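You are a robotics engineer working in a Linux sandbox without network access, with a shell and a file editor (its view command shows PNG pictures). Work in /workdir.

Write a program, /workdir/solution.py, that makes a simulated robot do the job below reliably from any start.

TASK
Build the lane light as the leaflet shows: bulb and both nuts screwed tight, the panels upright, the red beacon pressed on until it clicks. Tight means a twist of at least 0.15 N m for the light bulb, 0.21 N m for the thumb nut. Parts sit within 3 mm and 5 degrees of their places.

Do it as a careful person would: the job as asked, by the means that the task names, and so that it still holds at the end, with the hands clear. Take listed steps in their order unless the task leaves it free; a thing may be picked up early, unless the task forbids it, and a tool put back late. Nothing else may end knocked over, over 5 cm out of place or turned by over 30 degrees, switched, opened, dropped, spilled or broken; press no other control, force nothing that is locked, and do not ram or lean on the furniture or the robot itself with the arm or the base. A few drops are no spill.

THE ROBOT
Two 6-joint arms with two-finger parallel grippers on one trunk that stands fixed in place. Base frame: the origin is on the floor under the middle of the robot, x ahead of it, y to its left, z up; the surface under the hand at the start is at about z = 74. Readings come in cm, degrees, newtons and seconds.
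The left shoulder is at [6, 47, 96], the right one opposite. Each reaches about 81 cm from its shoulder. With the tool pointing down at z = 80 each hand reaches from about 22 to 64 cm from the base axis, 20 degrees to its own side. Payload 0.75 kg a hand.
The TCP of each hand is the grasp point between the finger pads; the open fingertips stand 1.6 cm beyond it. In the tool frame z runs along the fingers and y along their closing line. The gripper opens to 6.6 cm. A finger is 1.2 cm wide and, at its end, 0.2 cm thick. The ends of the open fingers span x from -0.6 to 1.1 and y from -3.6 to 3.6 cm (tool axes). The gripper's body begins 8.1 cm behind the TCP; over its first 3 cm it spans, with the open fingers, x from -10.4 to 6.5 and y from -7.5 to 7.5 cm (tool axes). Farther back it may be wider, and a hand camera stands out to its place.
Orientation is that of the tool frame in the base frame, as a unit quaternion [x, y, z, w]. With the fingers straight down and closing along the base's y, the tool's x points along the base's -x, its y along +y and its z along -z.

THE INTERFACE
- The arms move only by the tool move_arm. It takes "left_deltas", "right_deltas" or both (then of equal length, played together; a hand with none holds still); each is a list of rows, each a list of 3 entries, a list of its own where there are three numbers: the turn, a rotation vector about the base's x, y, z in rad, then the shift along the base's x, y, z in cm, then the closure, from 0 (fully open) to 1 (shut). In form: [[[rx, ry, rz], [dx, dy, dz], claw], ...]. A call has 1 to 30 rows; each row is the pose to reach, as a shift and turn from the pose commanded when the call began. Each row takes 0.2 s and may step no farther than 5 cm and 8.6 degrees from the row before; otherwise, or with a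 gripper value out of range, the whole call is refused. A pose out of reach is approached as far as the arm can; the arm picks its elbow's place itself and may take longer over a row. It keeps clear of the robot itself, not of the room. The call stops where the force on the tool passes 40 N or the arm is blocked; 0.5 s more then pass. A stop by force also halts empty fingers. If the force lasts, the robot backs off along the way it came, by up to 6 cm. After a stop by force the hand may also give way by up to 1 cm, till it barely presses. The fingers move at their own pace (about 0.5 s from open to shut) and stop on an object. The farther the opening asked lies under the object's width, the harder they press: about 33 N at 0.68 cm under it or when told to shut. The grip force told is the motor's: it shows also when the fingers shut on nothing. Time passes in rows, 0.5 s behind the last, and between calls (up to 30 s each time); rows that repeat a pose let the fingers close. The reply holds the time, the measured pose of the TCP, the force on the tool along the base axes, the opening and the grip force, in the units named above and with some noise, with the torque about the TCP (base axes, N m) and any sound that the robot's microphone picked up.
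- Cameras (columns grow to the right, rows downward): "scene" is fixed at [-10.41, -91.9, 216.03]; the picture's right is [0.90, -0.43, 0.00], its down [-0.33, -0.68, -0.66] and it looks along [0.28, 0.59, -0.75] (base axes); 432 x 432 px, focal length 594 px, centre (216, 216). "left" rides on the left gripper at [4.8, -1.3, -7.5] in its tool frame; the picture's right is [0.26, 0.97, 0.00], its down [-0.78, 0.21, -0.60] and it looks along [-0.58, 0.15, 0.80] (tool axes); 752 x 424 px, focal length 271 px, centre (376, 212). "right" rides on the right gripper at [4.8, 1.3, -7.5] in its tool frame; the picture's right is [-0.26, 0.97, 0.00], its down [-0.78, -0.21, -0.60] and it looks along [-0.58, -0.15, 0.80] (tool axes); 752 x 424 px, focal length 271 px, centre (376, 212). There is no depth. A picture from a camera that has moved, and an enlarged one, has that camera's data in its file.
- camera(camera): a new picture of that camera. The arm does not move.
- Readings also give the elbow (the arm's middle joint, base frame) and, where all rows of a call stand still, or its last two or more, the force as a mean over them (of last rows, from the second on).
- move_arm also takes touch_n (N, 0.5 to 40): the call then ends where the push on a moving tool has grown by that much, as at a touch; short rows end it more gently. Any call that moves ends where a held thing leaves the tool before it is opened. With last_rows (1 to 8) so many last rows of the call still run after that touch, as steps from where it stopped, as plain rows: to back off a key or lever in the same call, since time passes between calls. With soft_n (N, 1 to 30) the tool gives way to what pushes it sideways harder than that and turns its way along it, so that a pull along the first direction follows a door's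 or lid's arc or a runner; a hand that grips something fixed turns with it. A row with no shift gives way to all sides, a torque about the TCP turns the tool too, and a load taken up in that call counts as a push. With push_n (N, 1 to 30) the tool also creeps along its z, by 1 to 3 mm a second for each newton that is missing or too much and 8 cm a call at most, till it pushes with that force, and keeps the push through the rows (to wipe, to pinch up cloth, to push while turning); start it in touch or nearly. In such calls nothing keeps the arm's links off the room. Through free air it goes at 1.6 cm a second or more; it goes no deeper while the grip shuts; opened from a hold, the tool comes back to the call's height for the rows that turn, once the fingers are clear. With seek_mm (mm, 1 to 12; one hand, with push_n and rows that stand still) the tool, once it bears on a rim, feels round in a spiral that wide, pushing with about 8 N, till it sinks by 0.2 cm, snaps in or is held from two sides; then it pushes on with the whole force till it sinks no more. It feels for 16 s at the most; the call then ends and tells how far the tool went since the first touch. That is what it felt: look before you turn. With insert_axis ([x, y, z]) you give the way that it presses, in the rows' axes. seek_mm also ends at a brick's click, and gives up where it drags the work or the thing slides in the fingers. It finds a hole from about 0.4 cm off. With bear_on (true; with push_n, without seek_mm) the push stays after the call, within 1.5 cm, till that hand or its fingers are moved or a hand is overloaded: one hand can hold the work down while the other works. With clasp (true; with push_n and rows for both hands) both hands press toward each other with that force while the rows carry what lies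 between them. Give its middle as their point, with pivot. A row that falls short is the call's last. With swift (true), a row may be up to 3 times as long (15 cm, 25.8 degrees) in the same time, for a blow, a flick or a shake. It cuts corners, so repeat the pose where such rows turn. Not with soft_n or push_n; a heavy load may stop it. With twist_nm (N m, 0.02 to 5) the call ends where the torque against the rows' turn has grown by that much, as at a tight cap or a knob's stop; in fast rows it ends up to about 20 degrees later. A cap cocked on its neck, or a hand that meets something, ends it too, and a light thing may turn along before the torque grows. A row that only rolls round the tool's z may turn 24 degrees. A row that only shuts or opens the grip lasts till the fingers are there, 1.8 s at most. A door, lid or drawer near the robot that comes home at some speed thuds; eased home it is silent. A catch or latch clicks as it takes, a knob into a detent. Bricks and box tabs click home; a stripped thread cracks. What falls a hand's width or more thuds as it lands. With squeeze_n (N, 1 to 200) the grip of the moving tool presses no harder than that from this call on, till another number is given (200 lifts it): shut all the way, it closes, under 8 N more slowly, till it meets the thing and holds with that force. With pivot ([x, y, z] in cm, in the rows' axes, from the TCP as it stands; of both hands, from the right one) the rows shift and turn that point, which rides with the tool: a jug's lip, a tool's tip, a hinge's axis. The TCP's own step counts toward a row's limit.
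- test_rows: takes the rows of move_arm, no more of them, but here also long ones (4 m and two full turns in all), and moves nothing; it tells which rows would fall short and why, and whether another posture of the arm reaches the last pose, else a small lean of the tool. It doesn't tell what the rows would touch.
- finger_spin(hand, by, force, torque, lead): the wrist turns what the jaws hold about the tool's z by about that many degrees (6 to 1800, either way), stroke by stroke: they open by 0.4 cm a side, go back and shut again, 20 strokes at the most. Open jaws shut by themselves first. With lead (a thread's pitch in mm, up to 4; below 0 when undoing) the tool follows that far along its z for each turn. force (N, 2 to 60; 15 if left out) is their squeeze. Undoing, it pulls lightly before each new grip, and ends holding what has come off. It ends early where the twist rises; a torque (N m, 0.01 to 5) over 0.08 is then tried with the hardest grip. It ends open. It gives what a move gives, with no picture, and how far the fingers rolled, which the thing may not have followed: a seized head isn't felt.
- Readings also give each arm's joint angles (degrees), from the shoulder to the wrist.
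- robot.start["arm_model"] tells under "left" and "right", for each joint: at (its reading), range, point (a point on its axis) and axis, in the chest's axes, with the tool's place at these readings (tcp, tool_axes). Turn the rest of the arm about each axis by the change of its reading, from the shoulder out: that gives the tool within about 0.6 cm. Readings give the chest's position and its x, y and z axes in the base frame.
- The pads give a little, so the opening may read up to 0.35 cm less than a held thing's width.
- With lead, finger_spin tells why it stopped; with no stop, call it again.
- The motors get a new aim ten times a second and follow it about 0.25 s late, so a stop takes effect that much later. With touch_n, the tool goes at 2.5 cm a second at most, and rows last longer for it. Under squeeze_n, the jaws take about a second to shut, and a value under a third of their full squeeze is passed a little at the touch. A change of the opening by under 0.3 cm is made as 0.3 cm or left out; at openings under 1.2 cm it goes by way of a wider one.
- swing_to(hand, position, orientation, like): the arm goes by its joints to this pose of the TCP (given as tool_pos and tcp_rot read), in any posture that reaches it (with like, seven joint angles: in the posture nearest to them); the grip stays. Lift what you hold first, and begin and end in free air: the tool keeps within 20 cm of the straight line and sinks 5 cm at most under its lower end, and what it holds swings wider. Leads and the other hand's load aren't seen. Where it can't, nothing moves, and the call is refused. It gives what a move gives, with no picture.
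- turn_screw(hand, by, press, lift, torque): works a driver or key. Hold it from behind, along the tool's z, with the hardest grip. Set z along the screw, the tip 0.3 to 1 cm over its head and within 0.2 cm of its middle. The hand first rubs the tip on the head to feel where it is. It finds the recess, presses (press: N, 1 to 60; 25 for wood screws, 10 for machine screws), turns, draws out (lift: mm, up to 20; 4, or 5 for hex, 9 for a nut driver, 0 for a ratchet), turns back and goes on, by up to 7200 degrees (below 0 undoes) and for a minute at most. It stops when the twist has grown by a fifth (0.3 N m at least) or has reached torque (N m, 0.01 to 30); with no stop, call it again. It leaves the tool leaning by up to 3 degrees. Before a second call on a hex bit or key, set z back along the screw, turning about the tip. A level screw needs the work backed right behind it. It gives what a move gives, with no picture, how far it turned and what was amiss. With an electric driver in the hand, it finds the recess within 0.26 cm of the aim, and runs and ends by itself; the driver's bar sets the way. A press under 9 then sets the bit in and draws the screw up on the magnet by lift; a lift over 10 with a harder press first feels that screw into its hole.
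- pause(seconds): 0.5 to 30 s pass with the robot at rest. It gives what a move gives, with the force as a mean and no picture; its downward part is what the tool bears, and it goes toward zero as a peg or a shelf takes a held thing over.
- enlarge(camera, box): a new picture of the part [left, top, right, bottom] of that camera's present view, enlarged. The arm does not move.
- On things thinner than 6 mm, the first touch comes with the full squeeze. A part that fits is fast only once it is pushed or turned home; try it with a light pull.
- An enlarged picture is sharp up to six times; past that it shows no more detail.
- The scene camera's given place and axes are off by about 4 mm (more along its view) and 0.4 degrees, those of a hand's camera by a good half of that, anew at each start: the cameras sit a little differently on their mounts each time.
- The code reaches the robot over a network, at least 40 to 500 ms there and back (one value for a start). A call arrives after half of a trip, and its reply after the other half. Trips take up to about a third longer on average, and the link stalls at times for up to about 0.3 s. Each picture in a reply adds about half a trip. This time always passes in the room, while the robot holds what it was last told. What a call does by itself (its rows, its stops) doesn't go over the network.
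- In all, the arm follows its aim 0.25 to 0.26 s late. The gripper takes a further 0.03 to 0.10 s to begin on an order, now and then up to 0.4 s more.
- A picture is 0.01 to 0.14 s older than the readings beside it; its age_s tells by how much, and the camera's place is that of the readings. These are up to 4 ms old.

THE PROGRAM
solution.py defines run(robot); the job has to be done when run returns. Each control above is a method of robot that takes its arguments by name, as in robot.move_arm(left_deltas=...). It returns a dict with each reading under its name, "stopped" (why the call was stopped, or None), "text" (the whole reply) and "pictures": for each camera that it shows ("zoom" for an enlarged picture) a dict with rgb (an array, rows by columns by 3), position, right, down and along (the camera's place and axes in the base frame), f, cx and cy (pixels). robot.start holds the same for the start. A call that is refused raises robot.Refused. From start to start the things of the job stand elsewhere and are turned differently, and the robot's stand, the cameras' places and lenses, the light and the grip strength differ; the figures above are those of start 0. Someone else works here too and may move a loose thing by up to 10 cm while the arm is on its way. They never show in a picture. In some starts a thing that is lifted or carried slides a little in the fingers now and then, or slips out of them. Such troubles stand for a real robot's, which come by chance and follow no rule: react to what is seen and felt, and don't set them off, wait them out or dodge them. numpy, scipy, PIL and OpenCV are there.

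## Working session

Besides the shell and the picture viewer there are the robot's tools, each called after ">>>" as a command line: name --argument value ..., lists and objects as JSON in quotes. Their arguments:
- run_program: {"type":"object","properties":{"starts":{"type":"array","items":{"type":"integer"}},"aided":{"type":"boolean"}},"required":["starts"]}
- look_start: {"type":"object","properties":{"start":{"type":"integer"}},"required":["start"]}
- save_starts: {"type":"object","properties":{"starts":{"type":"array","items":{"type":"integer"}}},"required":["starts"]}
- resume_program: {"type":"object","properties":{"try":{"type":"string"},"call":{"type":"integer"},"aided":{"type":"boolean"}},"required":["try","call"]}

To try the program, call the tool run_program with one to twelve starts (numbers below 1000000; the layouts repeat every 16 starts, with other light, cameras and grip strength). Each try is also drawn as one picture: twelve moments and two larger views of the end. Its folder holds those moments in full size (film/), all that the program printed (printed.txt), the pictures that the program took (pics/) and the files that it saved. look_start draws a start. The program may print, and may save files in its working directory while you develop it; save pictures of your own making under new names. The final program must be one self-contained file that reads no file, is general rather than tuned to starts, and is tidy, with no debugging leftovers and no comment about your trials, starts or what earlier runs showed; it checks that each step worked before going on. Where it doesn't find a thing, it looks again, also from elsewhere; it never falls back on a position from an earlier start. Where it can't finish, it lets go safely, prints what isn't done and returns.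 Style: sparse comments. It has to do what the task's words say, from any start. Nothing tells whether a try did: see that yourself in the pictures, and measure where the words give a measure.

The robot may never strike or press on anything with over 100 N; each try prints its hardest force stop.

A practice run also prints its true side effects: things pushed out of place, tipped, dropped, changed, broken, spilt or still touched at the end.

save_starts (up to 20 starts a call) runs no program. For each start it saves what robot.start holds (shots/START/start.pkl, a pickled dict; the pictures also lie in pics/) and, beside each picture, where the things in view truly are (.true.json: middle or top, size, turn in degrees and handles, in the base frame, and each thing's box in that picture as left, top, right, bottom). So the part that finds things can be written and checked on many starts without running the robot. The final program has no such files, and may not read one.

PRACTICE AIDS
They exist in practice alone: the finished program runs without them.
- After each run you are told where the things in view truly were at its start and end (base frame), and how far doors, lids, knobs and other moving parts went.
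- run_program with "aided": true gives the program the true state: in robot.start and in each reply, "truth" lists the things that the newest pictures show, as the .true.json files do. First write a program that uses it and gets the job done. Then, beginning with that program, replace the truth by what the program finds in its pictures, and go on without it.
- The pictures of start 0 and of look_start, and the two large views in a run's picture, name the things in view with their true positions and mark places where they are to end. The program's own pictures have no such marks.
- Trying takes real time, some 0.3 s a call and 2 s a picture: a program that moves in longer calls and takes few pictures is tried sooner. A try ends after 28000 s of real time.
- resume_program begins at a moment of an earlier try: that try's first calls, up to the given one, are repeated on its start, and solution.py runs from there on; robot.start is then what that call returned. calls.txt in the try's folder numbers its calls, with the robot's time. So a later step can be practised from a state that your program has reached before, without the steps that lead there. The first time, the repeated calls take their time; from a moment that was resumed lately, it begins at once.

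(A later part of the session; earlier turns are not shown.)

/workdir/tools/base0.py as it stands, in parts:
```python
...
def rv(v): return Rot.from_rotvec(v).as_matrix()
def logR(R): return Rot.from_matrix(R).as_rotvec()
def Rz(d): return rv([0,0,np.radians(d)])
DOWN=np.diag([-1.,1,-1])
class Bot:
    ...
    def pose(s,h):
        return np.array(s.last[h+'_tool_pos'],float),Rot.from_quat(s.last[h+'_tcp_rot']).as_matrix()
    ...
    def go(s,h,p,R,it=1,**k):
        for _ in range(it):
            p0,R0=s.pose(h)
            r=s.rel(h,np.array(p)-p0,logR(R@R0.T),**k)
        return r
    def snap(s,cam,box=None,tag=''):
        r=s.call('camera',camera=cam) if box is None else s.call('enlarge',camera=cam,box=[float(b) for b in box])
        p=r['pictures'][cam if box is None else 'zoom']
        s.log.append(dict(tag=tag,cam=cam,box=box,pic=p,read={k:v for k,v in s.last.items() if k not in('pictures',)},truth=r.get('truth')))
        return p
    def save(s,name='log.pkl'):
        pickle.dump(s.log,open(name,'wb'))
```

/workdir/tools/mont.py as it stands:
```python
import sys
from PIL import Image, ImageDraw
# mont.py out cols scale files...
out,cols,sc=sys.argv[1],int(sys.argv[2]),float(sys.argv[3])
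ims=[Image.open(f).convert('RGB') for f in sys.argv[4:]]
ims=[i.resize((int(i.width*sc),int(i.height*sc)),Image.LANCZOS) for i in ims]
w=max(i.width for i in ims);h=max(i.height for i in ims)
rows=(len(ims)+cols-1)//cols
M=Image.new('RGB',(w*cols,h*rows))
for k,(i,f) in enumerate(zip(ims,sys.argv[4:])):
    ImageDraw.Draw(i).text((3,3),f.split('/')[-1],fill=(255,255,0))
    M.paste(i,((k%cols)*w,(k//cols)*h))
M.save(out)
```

```bash
cd /workdir; python3 tools/mont.py /tmp/m.png 4 1 $(for s in 0 1 2 3 4 5 6 7 8 9 10 11; do ls runs/004_start$s/pics/001_scene.png; done); ls runs/004_start3/film; python3 -c "
from PIL import Image
print(Image.open('runs/004_start3/film.png').size, Image.open('runs/004_start3/film/11_8s.png').size)"
```

```text
00_0s.png
01_0s.png
02_8s.png
03_8s.png
04_8s.png
05_8s.png
06_8s.png
07_8s.png
08_8s.png
09_8s.png
10_8s.png
11_8s.png
(1280, 1000) (640, 400)ls: cannot access 'runs/004_start0/pics/001_scene.png': No such file or directory
ls: cannot access 'runs/004_start1/pics/001_scene.png': No such file or directory
ls: cannot access 'runs/004_start2/pics/001_scene.png': No such file or directory
ls: cannot access 'runs/004_start3/pics/001_scene.png': No such file or directory
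ls: cannot access 'runs/004_start4/pics/001_scene.png': No such file or directory
ls: cannot access 'runs/004_start5/pics/001_scene.png': No such file or directory
ls: cannot access 'runs/004_start6/pics/001_scene.png': No such file or directory
ls: cannot access 'runs/004_start7/pics/001_scene.png': No such file or directory
ls: cannot access 'runs/004_start8/pics/001_scene.png': No such file or directory
ls: cannot access 'runs/004_start9/pics/001_scene.png': No such file or directory
ls: cannot access 'runs/004_start10/pics/001_scene.png': No such file or directory
ls: cannot access 'runs/004_start11/pics/001_scene.png': No such file or directory
Traceback (most recent call last):
  File "/workdir/tools/mont.py", line 7, in <module>
    w=max(i.width for i in ims);h=max(i.height for i in ims)
ValueError: max() iterable argument is empty
```

View /tmp/m.png

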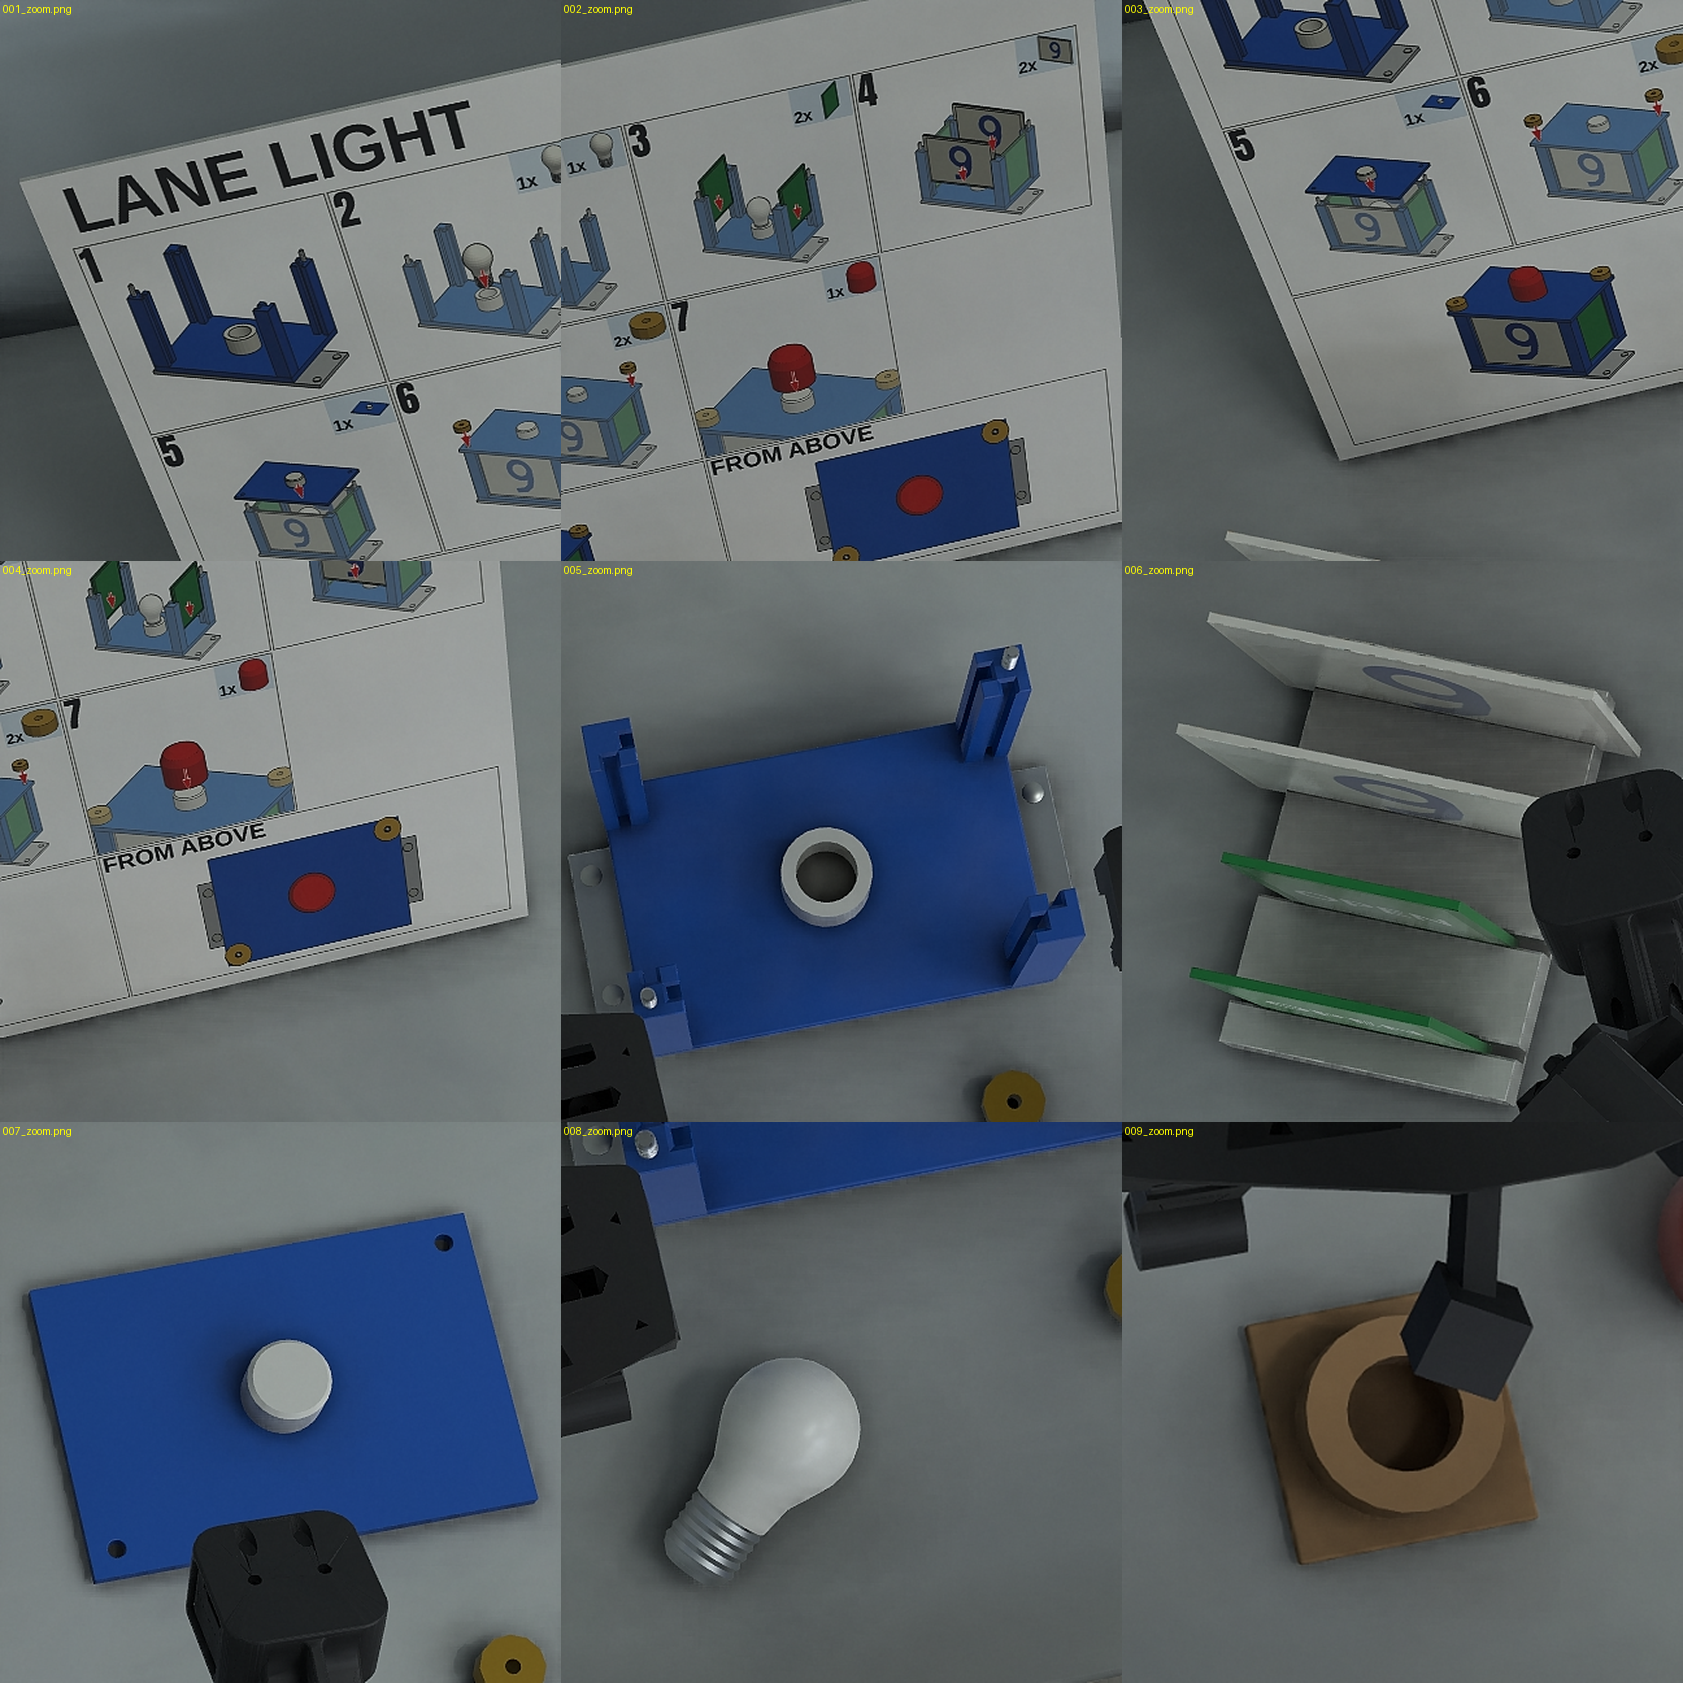

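View /workdir/runs/004_start3/film.png

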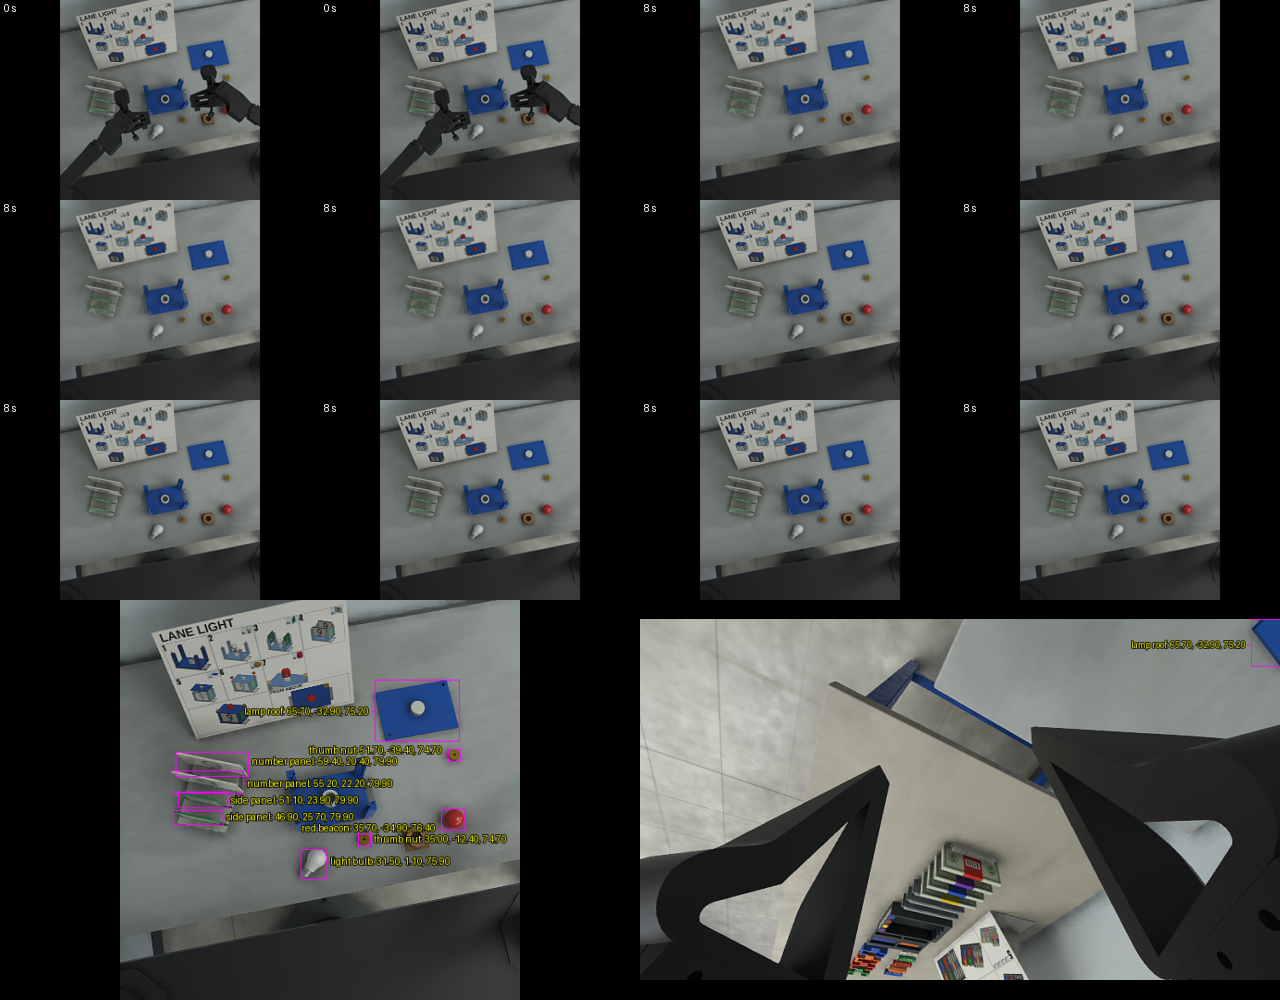

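```bash
cd /workdir; cat > tools/ortho.py <<'E'
import pickle,numpy as np,cv2,sys
def proj(p,P):
    d=np.asarray(P,float)-p['position']
    z=d@p['along']
    return np.stack([p['cx']+p['f']*(d@p['right'])/z,p['cy']+p['f']*(d@p['down'])/z],-1)
def ortho(p,z,x0=15,x1=95,y0=-50,y1=60,s=4):
    xs=np.arange(x1,x0,-1/s);ys=np.arange(y1,y0,-1/s)
    X,Y=np.meshgrid(xs,ys,indexing='ij')
    uv=proj(p,np.stack([X,Y,np.full_like(X,z)],-1)).astype(np.float32)
    return cv2.remap(p['rgb'],uv[...,0]-.5,uv[...,1]-.5,cv2.INTER_LINEAR)
if __name__=='__main__':
    T=[]
    for s in range(12):
        p=pickle.load(open(f'runs/004_start{s}/log.pkl','rb'))[0]['pic']
        o=ortho(p,75).copy()
        for sh in (47,-47):
            cv2.circle(o,(int((60-sh)*4),int((95-6)*4)),int(60*4),(255,255,0),1)
        for x in range(20,95,10): cv2.putText(o,str(x),(0,(95-x)*4+4),0,.35,(255,0,0))
        for y in range(-40,60,20): cv2.putText(o,str(y),((60-y)*4-6,316),0,.35,(255,0,0))
        cv2.putText(o,str(s),(400,20),0,.6,(255,0,0))
        T.append(o)
    cv2.imwrite('/tmp/m.png',np.vstack([np.hstack(T[i*4:i*4+4]) for i in range(3)])[...,::-1])
E
python3 tools/ortho.py
```

```text
(no output)
```

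View /tmp/m.png

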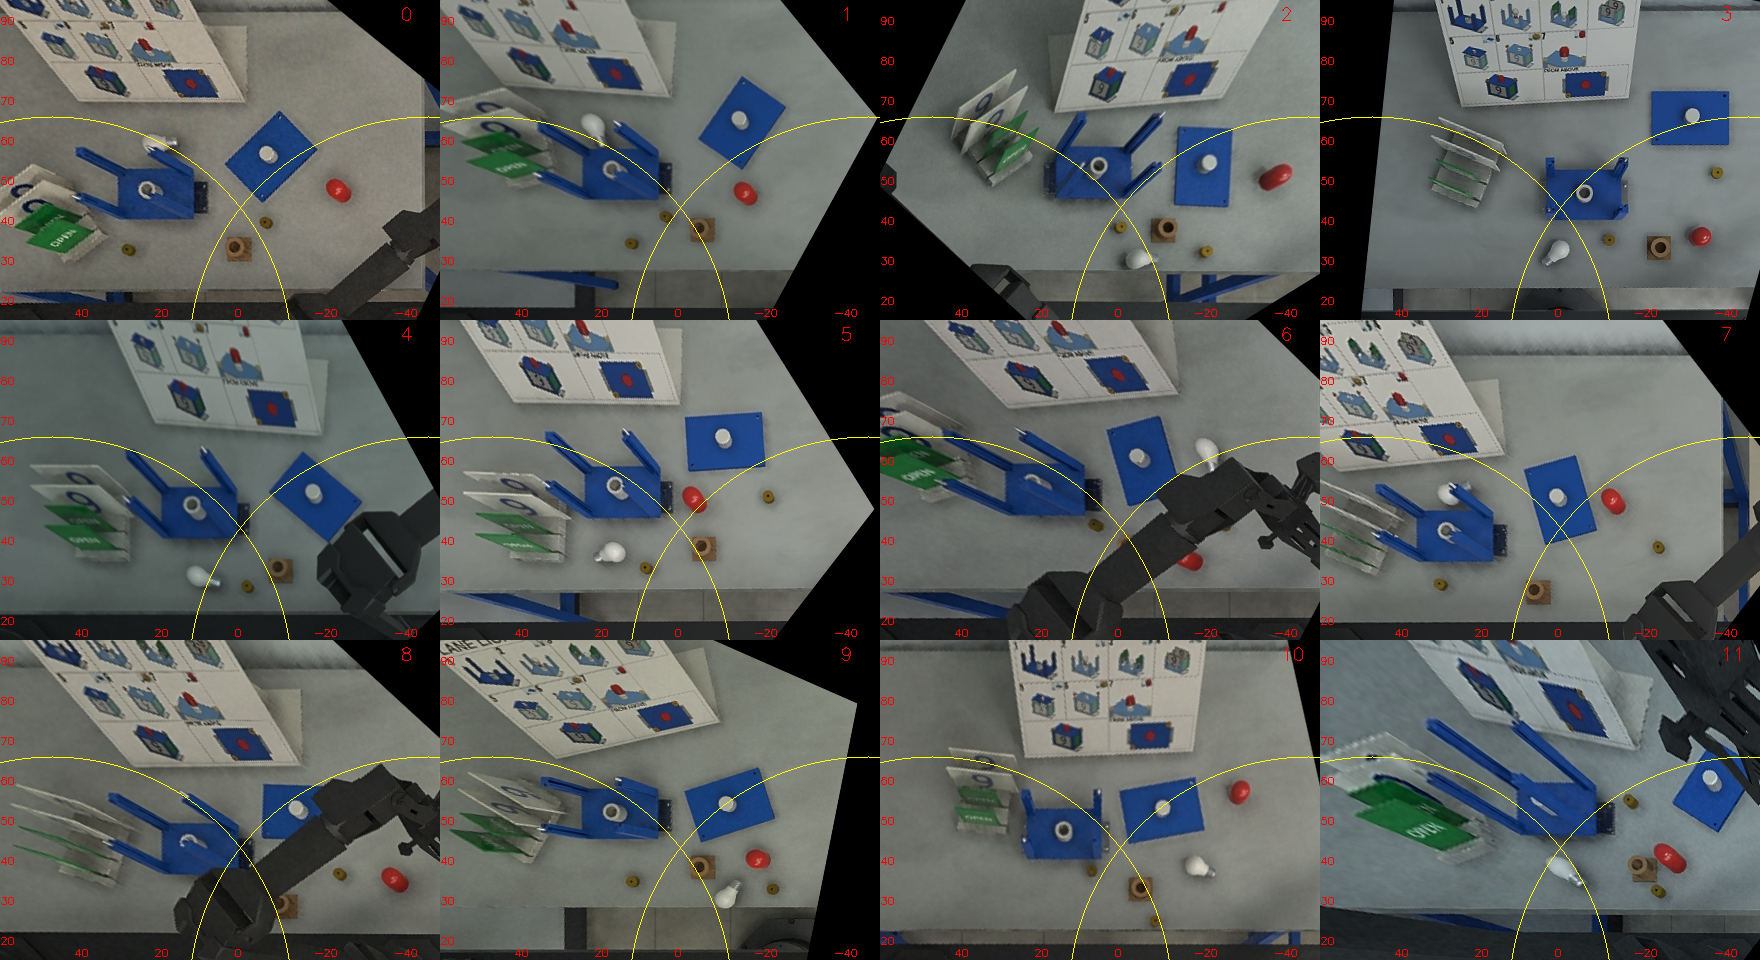

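```bash
cd /workdir; cat tools/base0.py > solution.py; cat >> solution.py <<'E'
def proj(p,P):
    d=np.asarray(P,float)-p['position']
    z=d@p['along']
    return np.stack([p['cx']+p['f']*(d@p['right'])/z,p['cy']+p['f']*(d@p['down'])/z],-1)
def zoom(b,cam,p,P,k,tag=''):
    H,W=p['rgb'].shape[:2]
    u,v=proj(p,P); w,h=W/k/2,H/k/2
    u=min(max(u,w),W-w);v=min(max(v,h),H-h)
    return b.snap(cam,[u-w,v-h,u+w,v+h],tag)
def run(robot):
    b=Bot(robot)
    C=np.array([42,26,74.])
    b.go('left',[25,50,105],DOWN)
    p=b.snap('scene')
    zoom(b,'scene',p,C+[0,0,6],4)
    for pos,yaw,tilt in [([0,0,24],0,0),([0,0,20],90,0),([0,0,20],-90,0),([0,0,20],-170,0),([-3,0,20],-170,25),([0,0,20],-45,0),([-5.7,8.7,17],-45,0),([5.7,8.7,17],0,0),([5.7,-8.7,17],0,0),([0,0,17],0,0),([-8,0,22],0,-20)]:
        R=rv([0,-np.radians(tilt),0])@Rz(yaw)@DOWN
        # roll in pieces so that the way round is unique
        b.go('left',C+pos,R,it=2)
        r=b.last
        print(pos,yaw,tilt,np.round(b.pose('left')[0]-C-pos,2),np.round(np.degrees(logR(b.pose('left')[1]@R.T)),2),r['left_joint angles'],r['left_ft_force'])
        p=b.snap('left',tag='view')
        if pos[1]: zoom(b,'left',p,C+[pos[0],pos[1],11.5],3)
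    b.save()
E
```

```text
(no output)
```

>>> run_program --starts '[7]'

```text
start 7: the program ran to its end; ended at 37 s after 39 calls; force stops 0; side effects: none; picture: runs/005_start7/film.png
truly, at the start (base frame, cm): side panel middle [36.1, 50.4, 79.9], turned -113.0 degrees; number panel middle [44.4, 46.9, 79.9], turned -113.0 degrees; side panel middle [40.3, 48.7, 79.9], turned -113.0 degrees; number panel middle [48.6, 45.2, 79.9], turned -113.0 degrees; lamp roof middle [51.2, -0.7, 75.2], turned 16.0 degrees; light bulb middle [52.3, 24.3, 75.9], turned -123.0 degrees; thumb nut middle [29.7, 28.8, 74.7], turned 26.0 degrees; thumb nut middle [38.9, -25.5, 74.7], turned 83.0 degrees; red beacon middle [50.0, -14.6, 76.4], turned -86.0 degrees; panel rack middle [42.6, 47.7, 75.0], turned -113.0 degrees; five dollar bundle middle [42.5, -71.1, 77.8], turned 0.0 degrees; twenty dollar bundle middle [42.5, -74.9, 77.8], turned 0.0 degrees; one dollar bundle middle [42.5, -78.7, 77.8], turned 0.0 degrees; ten dollar bundle middle [42.5, -82.5, 77.8], turned 0.0 degrees
truly, at the end (base frame, cm): side panel middle [36.1, 50.4, 79.9], turned -113.0 degrees; number panel middle [44.4, 46.9, 79.9], turned -113.0 degrees; side panel middle [40.3, 48.7, 79.9], turned -113.0 degrees; number panel middle [48.6, 45.2, 79.9], turned -113.0 degrees; lamp roof middle [51.2, -0.7, 75.2], turned 16.0 degrees; light bulb middle [52.3, 24.3, 75.9], turned -123.0 degrees; thumb nut middle [29.7, 28.8, 74.7], turned 26.0 degrees; thumb nut middle [38.9, -25.5, 74.7], turned 83.0 degrees; red beacon middle [50.0, -14.6, 76.4], turned -86.0 degrees; bulb holder middle [28.0, 5.0, 75.0], turned -90.0 degrees; panel rack middle [42.6, 47.7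, 75.0], turned -113.0 degrees; five dollar bundle middle [42.5, -71.1, 77.8], turned 0.0 degrees; twenty dollar bundle middle [42.5, -74.9, 77.8], turned 0.0 degrees; leaflet middle [69.9, 34.7, 87.3], turned -84.0 degrees; one dollar bundle middle [42.5, -78.7, 77.8], turned 0.0 degrees; ten dollar bundle middle [42.5, -82.5, 77.8], turned 0.0 degrees
[0, 0, 24] 0 0 [ 0.11 -0.05 -0.04] [0.23 0.   0.23] [30.3, 12.8, 0.0, 88.7, -0.1, 78.6, 30.5] [-3.7, 1.5, -0.9]
[0, 0, 20] 90 0 [ 0.04 -0.03 -0.24] [0.57 0.41 0.16] [30.4, 15.1, 0.0, 93.8, -0.2, 71.7, 120.5] [1.9, -1.2, 0.5]
[0, 0, 20] -90 0 [ 0.06  0.2  -0.48] [  -0.3     0.9  -124.55] [30.0, 15.1, 0.0, 94.3, -0.1, 71.3, 175.4] [1.9, -1.1, 0.6]
[0, 0, 20] -170 0 [ 0.18  0.43 -0.48] [ -0.3    0.68 -44.08] [29.5, 15.1, 0.0, 94.3, 0.4, 71.3, 175.2] [0.6, -0.8, -0.7]
[-3, 0, 20] -170 25 [ 3.16  0.57 -0.79] [  8.88  24.42 -43.06] [29.1, 15.1, 0.0, 94.9, 0.7, 70.5, 175.3] [4.2, -2.4, 0.4]
[0, 0, 20] -45 0 [ 0.38  0.86 -0.87] [  -1.51   -1.01 -167.4 ] [28.4, 15.1, 0.0, 95.0, 1.2, 70.3, 175.6] [2.8, -2.2, -0.8]
[-5.7, 8.7, 17] -45 0 [ 6.06 -7.48  2.06] [  -2.36   -1.75 -166.66] [27.7, 14.9, 0.0, 95.5, 1.9, 70.2, 175.3] [4.1, -2.6, 0.2]
[5.7, 8.7, 17] 0 0 [ 0.32  0.08 -0.16] [0.23 0.34 0.  ] [16.3, 20.4, 0.0, 91.5, -0.2, 68.4, 16.3] [2.5, -0.5, 0.1]
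[5.7, -8.7, 17] 0 0 [-0.05  0.07  0.07] [ 0.23 -0.34 -0.23] [35.6, 34.2, 0.0, 68.2, -0.4, 77.5, 35.5] [-3.7, 3.0, -1.1]
[0, 0, 17] 0 0 [-0.13  0.03  0.07] [-0.11  0.23  0.46] [30.2, 16.3, 0.0, 97.5, 0.2, 66.4, 30.5] [3.9, -1.6, -0.3]
[-8, 0, 22] 0 -20 [-0.04  0.01  0.17] [ 0.23 -0.08 -0.04] [31.3, 12.1, 0.0, 95.7, 10.0, 89.7, 29.6] [1.4, -0.4, -1.1]
```

```bash
cd /workdir; ls runs/005_start7/pics/*.png | tr '\n' ' '; python3 - <<'E'
import pickle,cv2,numpy as np
L=pickle.load(open('runs/005_start7/log.pkl','rb'))
print([(i,l['cam'],l['box'] is not None) for i,l in enumerate(L)])
ims=[L[i]['pic']['rgb'] for i in (2,3,10,11,12,13,14,15)]
cv2.imwrite('/tmp/m.png',np.vstack([np.hstack(ims[i*2:i*2+2]) for i in range(4)])[...,::-1])
E
```

```text
runs/005_start7/pics/000_left.png runs/005_start7/pics/000_right.png runs/005_start7/pics/000_scene.png runs/005_start7/pics/002_scene.png runs/005_start7/pics/003_zoom.png runs/005_start7/pics/006_left.png runs/005_start7/pics/010_left.png runs/005_start7/pics/013_left.png runs/005_start7/pics/017_left.png runs/005_start7/pics/020_left.png runs/005_start7/pics/023_left.png runs/005_start7/pics/027_left.png runs/005_start7/pics/028_zoom.png runs/005_start7/pics/032_left.png runs/005_start7/pics/033_zoom.png runs/005_start7/pics/036_left.png runs/005_start7/pics/037_zoom.png runs/005_start7/pics/041_left.png runs/005_start7/pics/044_left.png [(0, 'scene', False), (1, 'scene', True), (2, 'left', False), (3, 'left', False), (4, 'left', False), (5, 'left', False), (6, 'left', False), (7, 'left', False), (8, 'left', False), (9, 'left', True), (10, 'left', False), (11, 'left', True), (12, 'left', False), (13, 'left', True), (14, 'left', False), (15, 'left', False)]
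```

View /tmp/m.png

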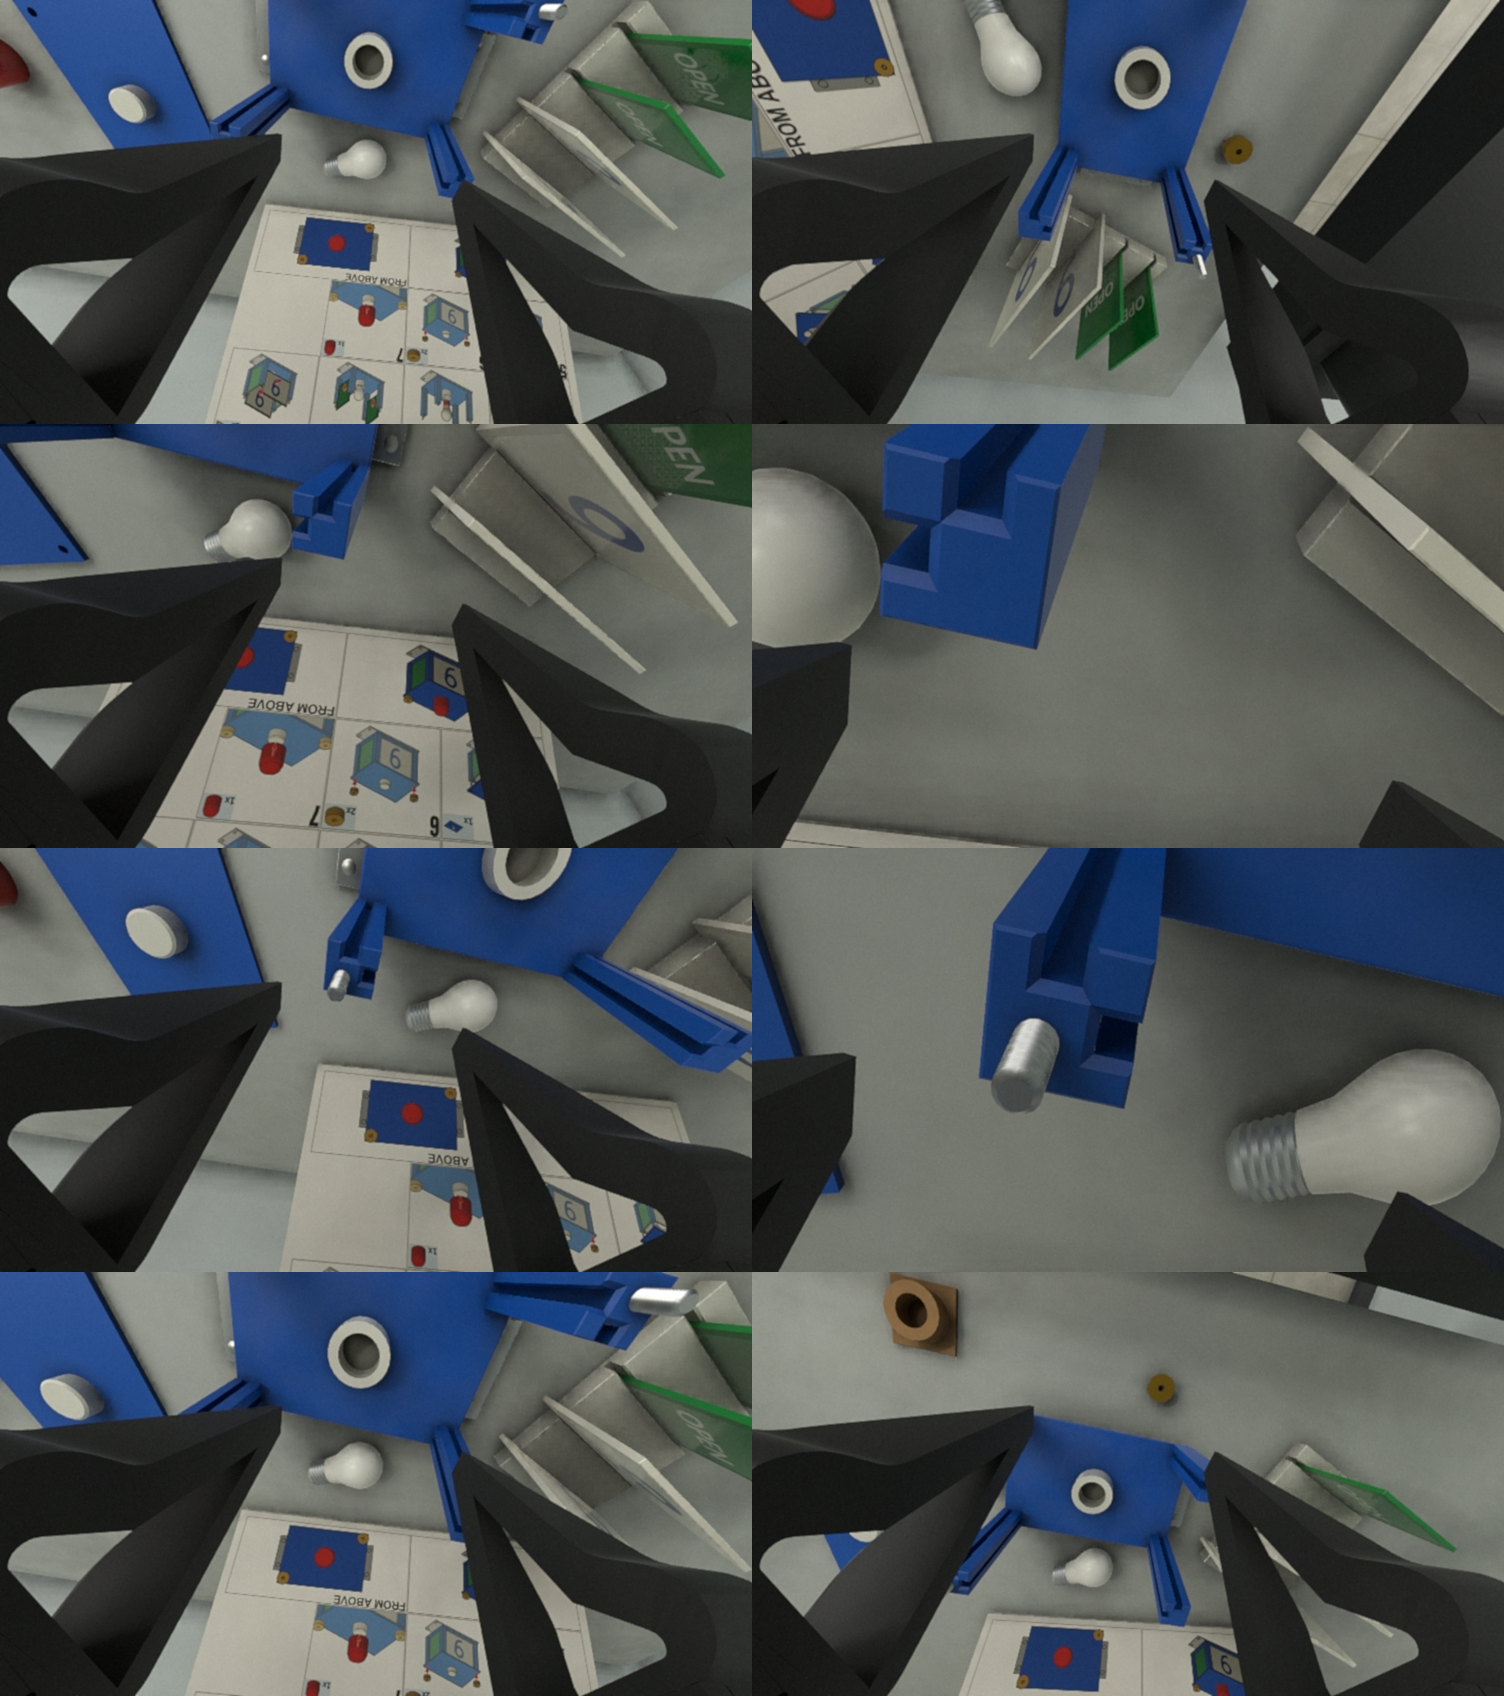

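```bash
cd /workdir; python3 - <<'E'
import json,cv2,numpy as np,sys
sys.path.insert(0,'tools')
from ortho import *
def load(f):
    p=json.load(open(f+'.json'));p={k:np.array(v) for k,v in p.items()};p['rgb']=cv2.imread(f+'.png')[...,::-1].copy();return p
p=load('runs/003_start3/pics/005_zoom')
out=[]
for z in (74.6,85.6):
    o=ortho(p,z,38,56,-18.5,6.5,s=34).copy()
    for x in range(38,56): cv2.line(o,(0,(56-x)*34),(8,(56-x)*34),(255,0,0));cv2.putText(o,str(x),(10,(56-x)*34+4),0,.35,(255,0,0))
    for y in range(-18,7): cv2.line(o,(int((6.5-y)*34),0),(int((6.5-y)*34),8),(255,0,0));cv2.putText(o,str(y),(int((6.5-y)*34)-8,20),0,.35,(255,0,0))
    out.append(o)
cv2.imwrite('/tmp/m.png',np.hstack(out)[...,::-1])
E
```

```text
(no output)
```

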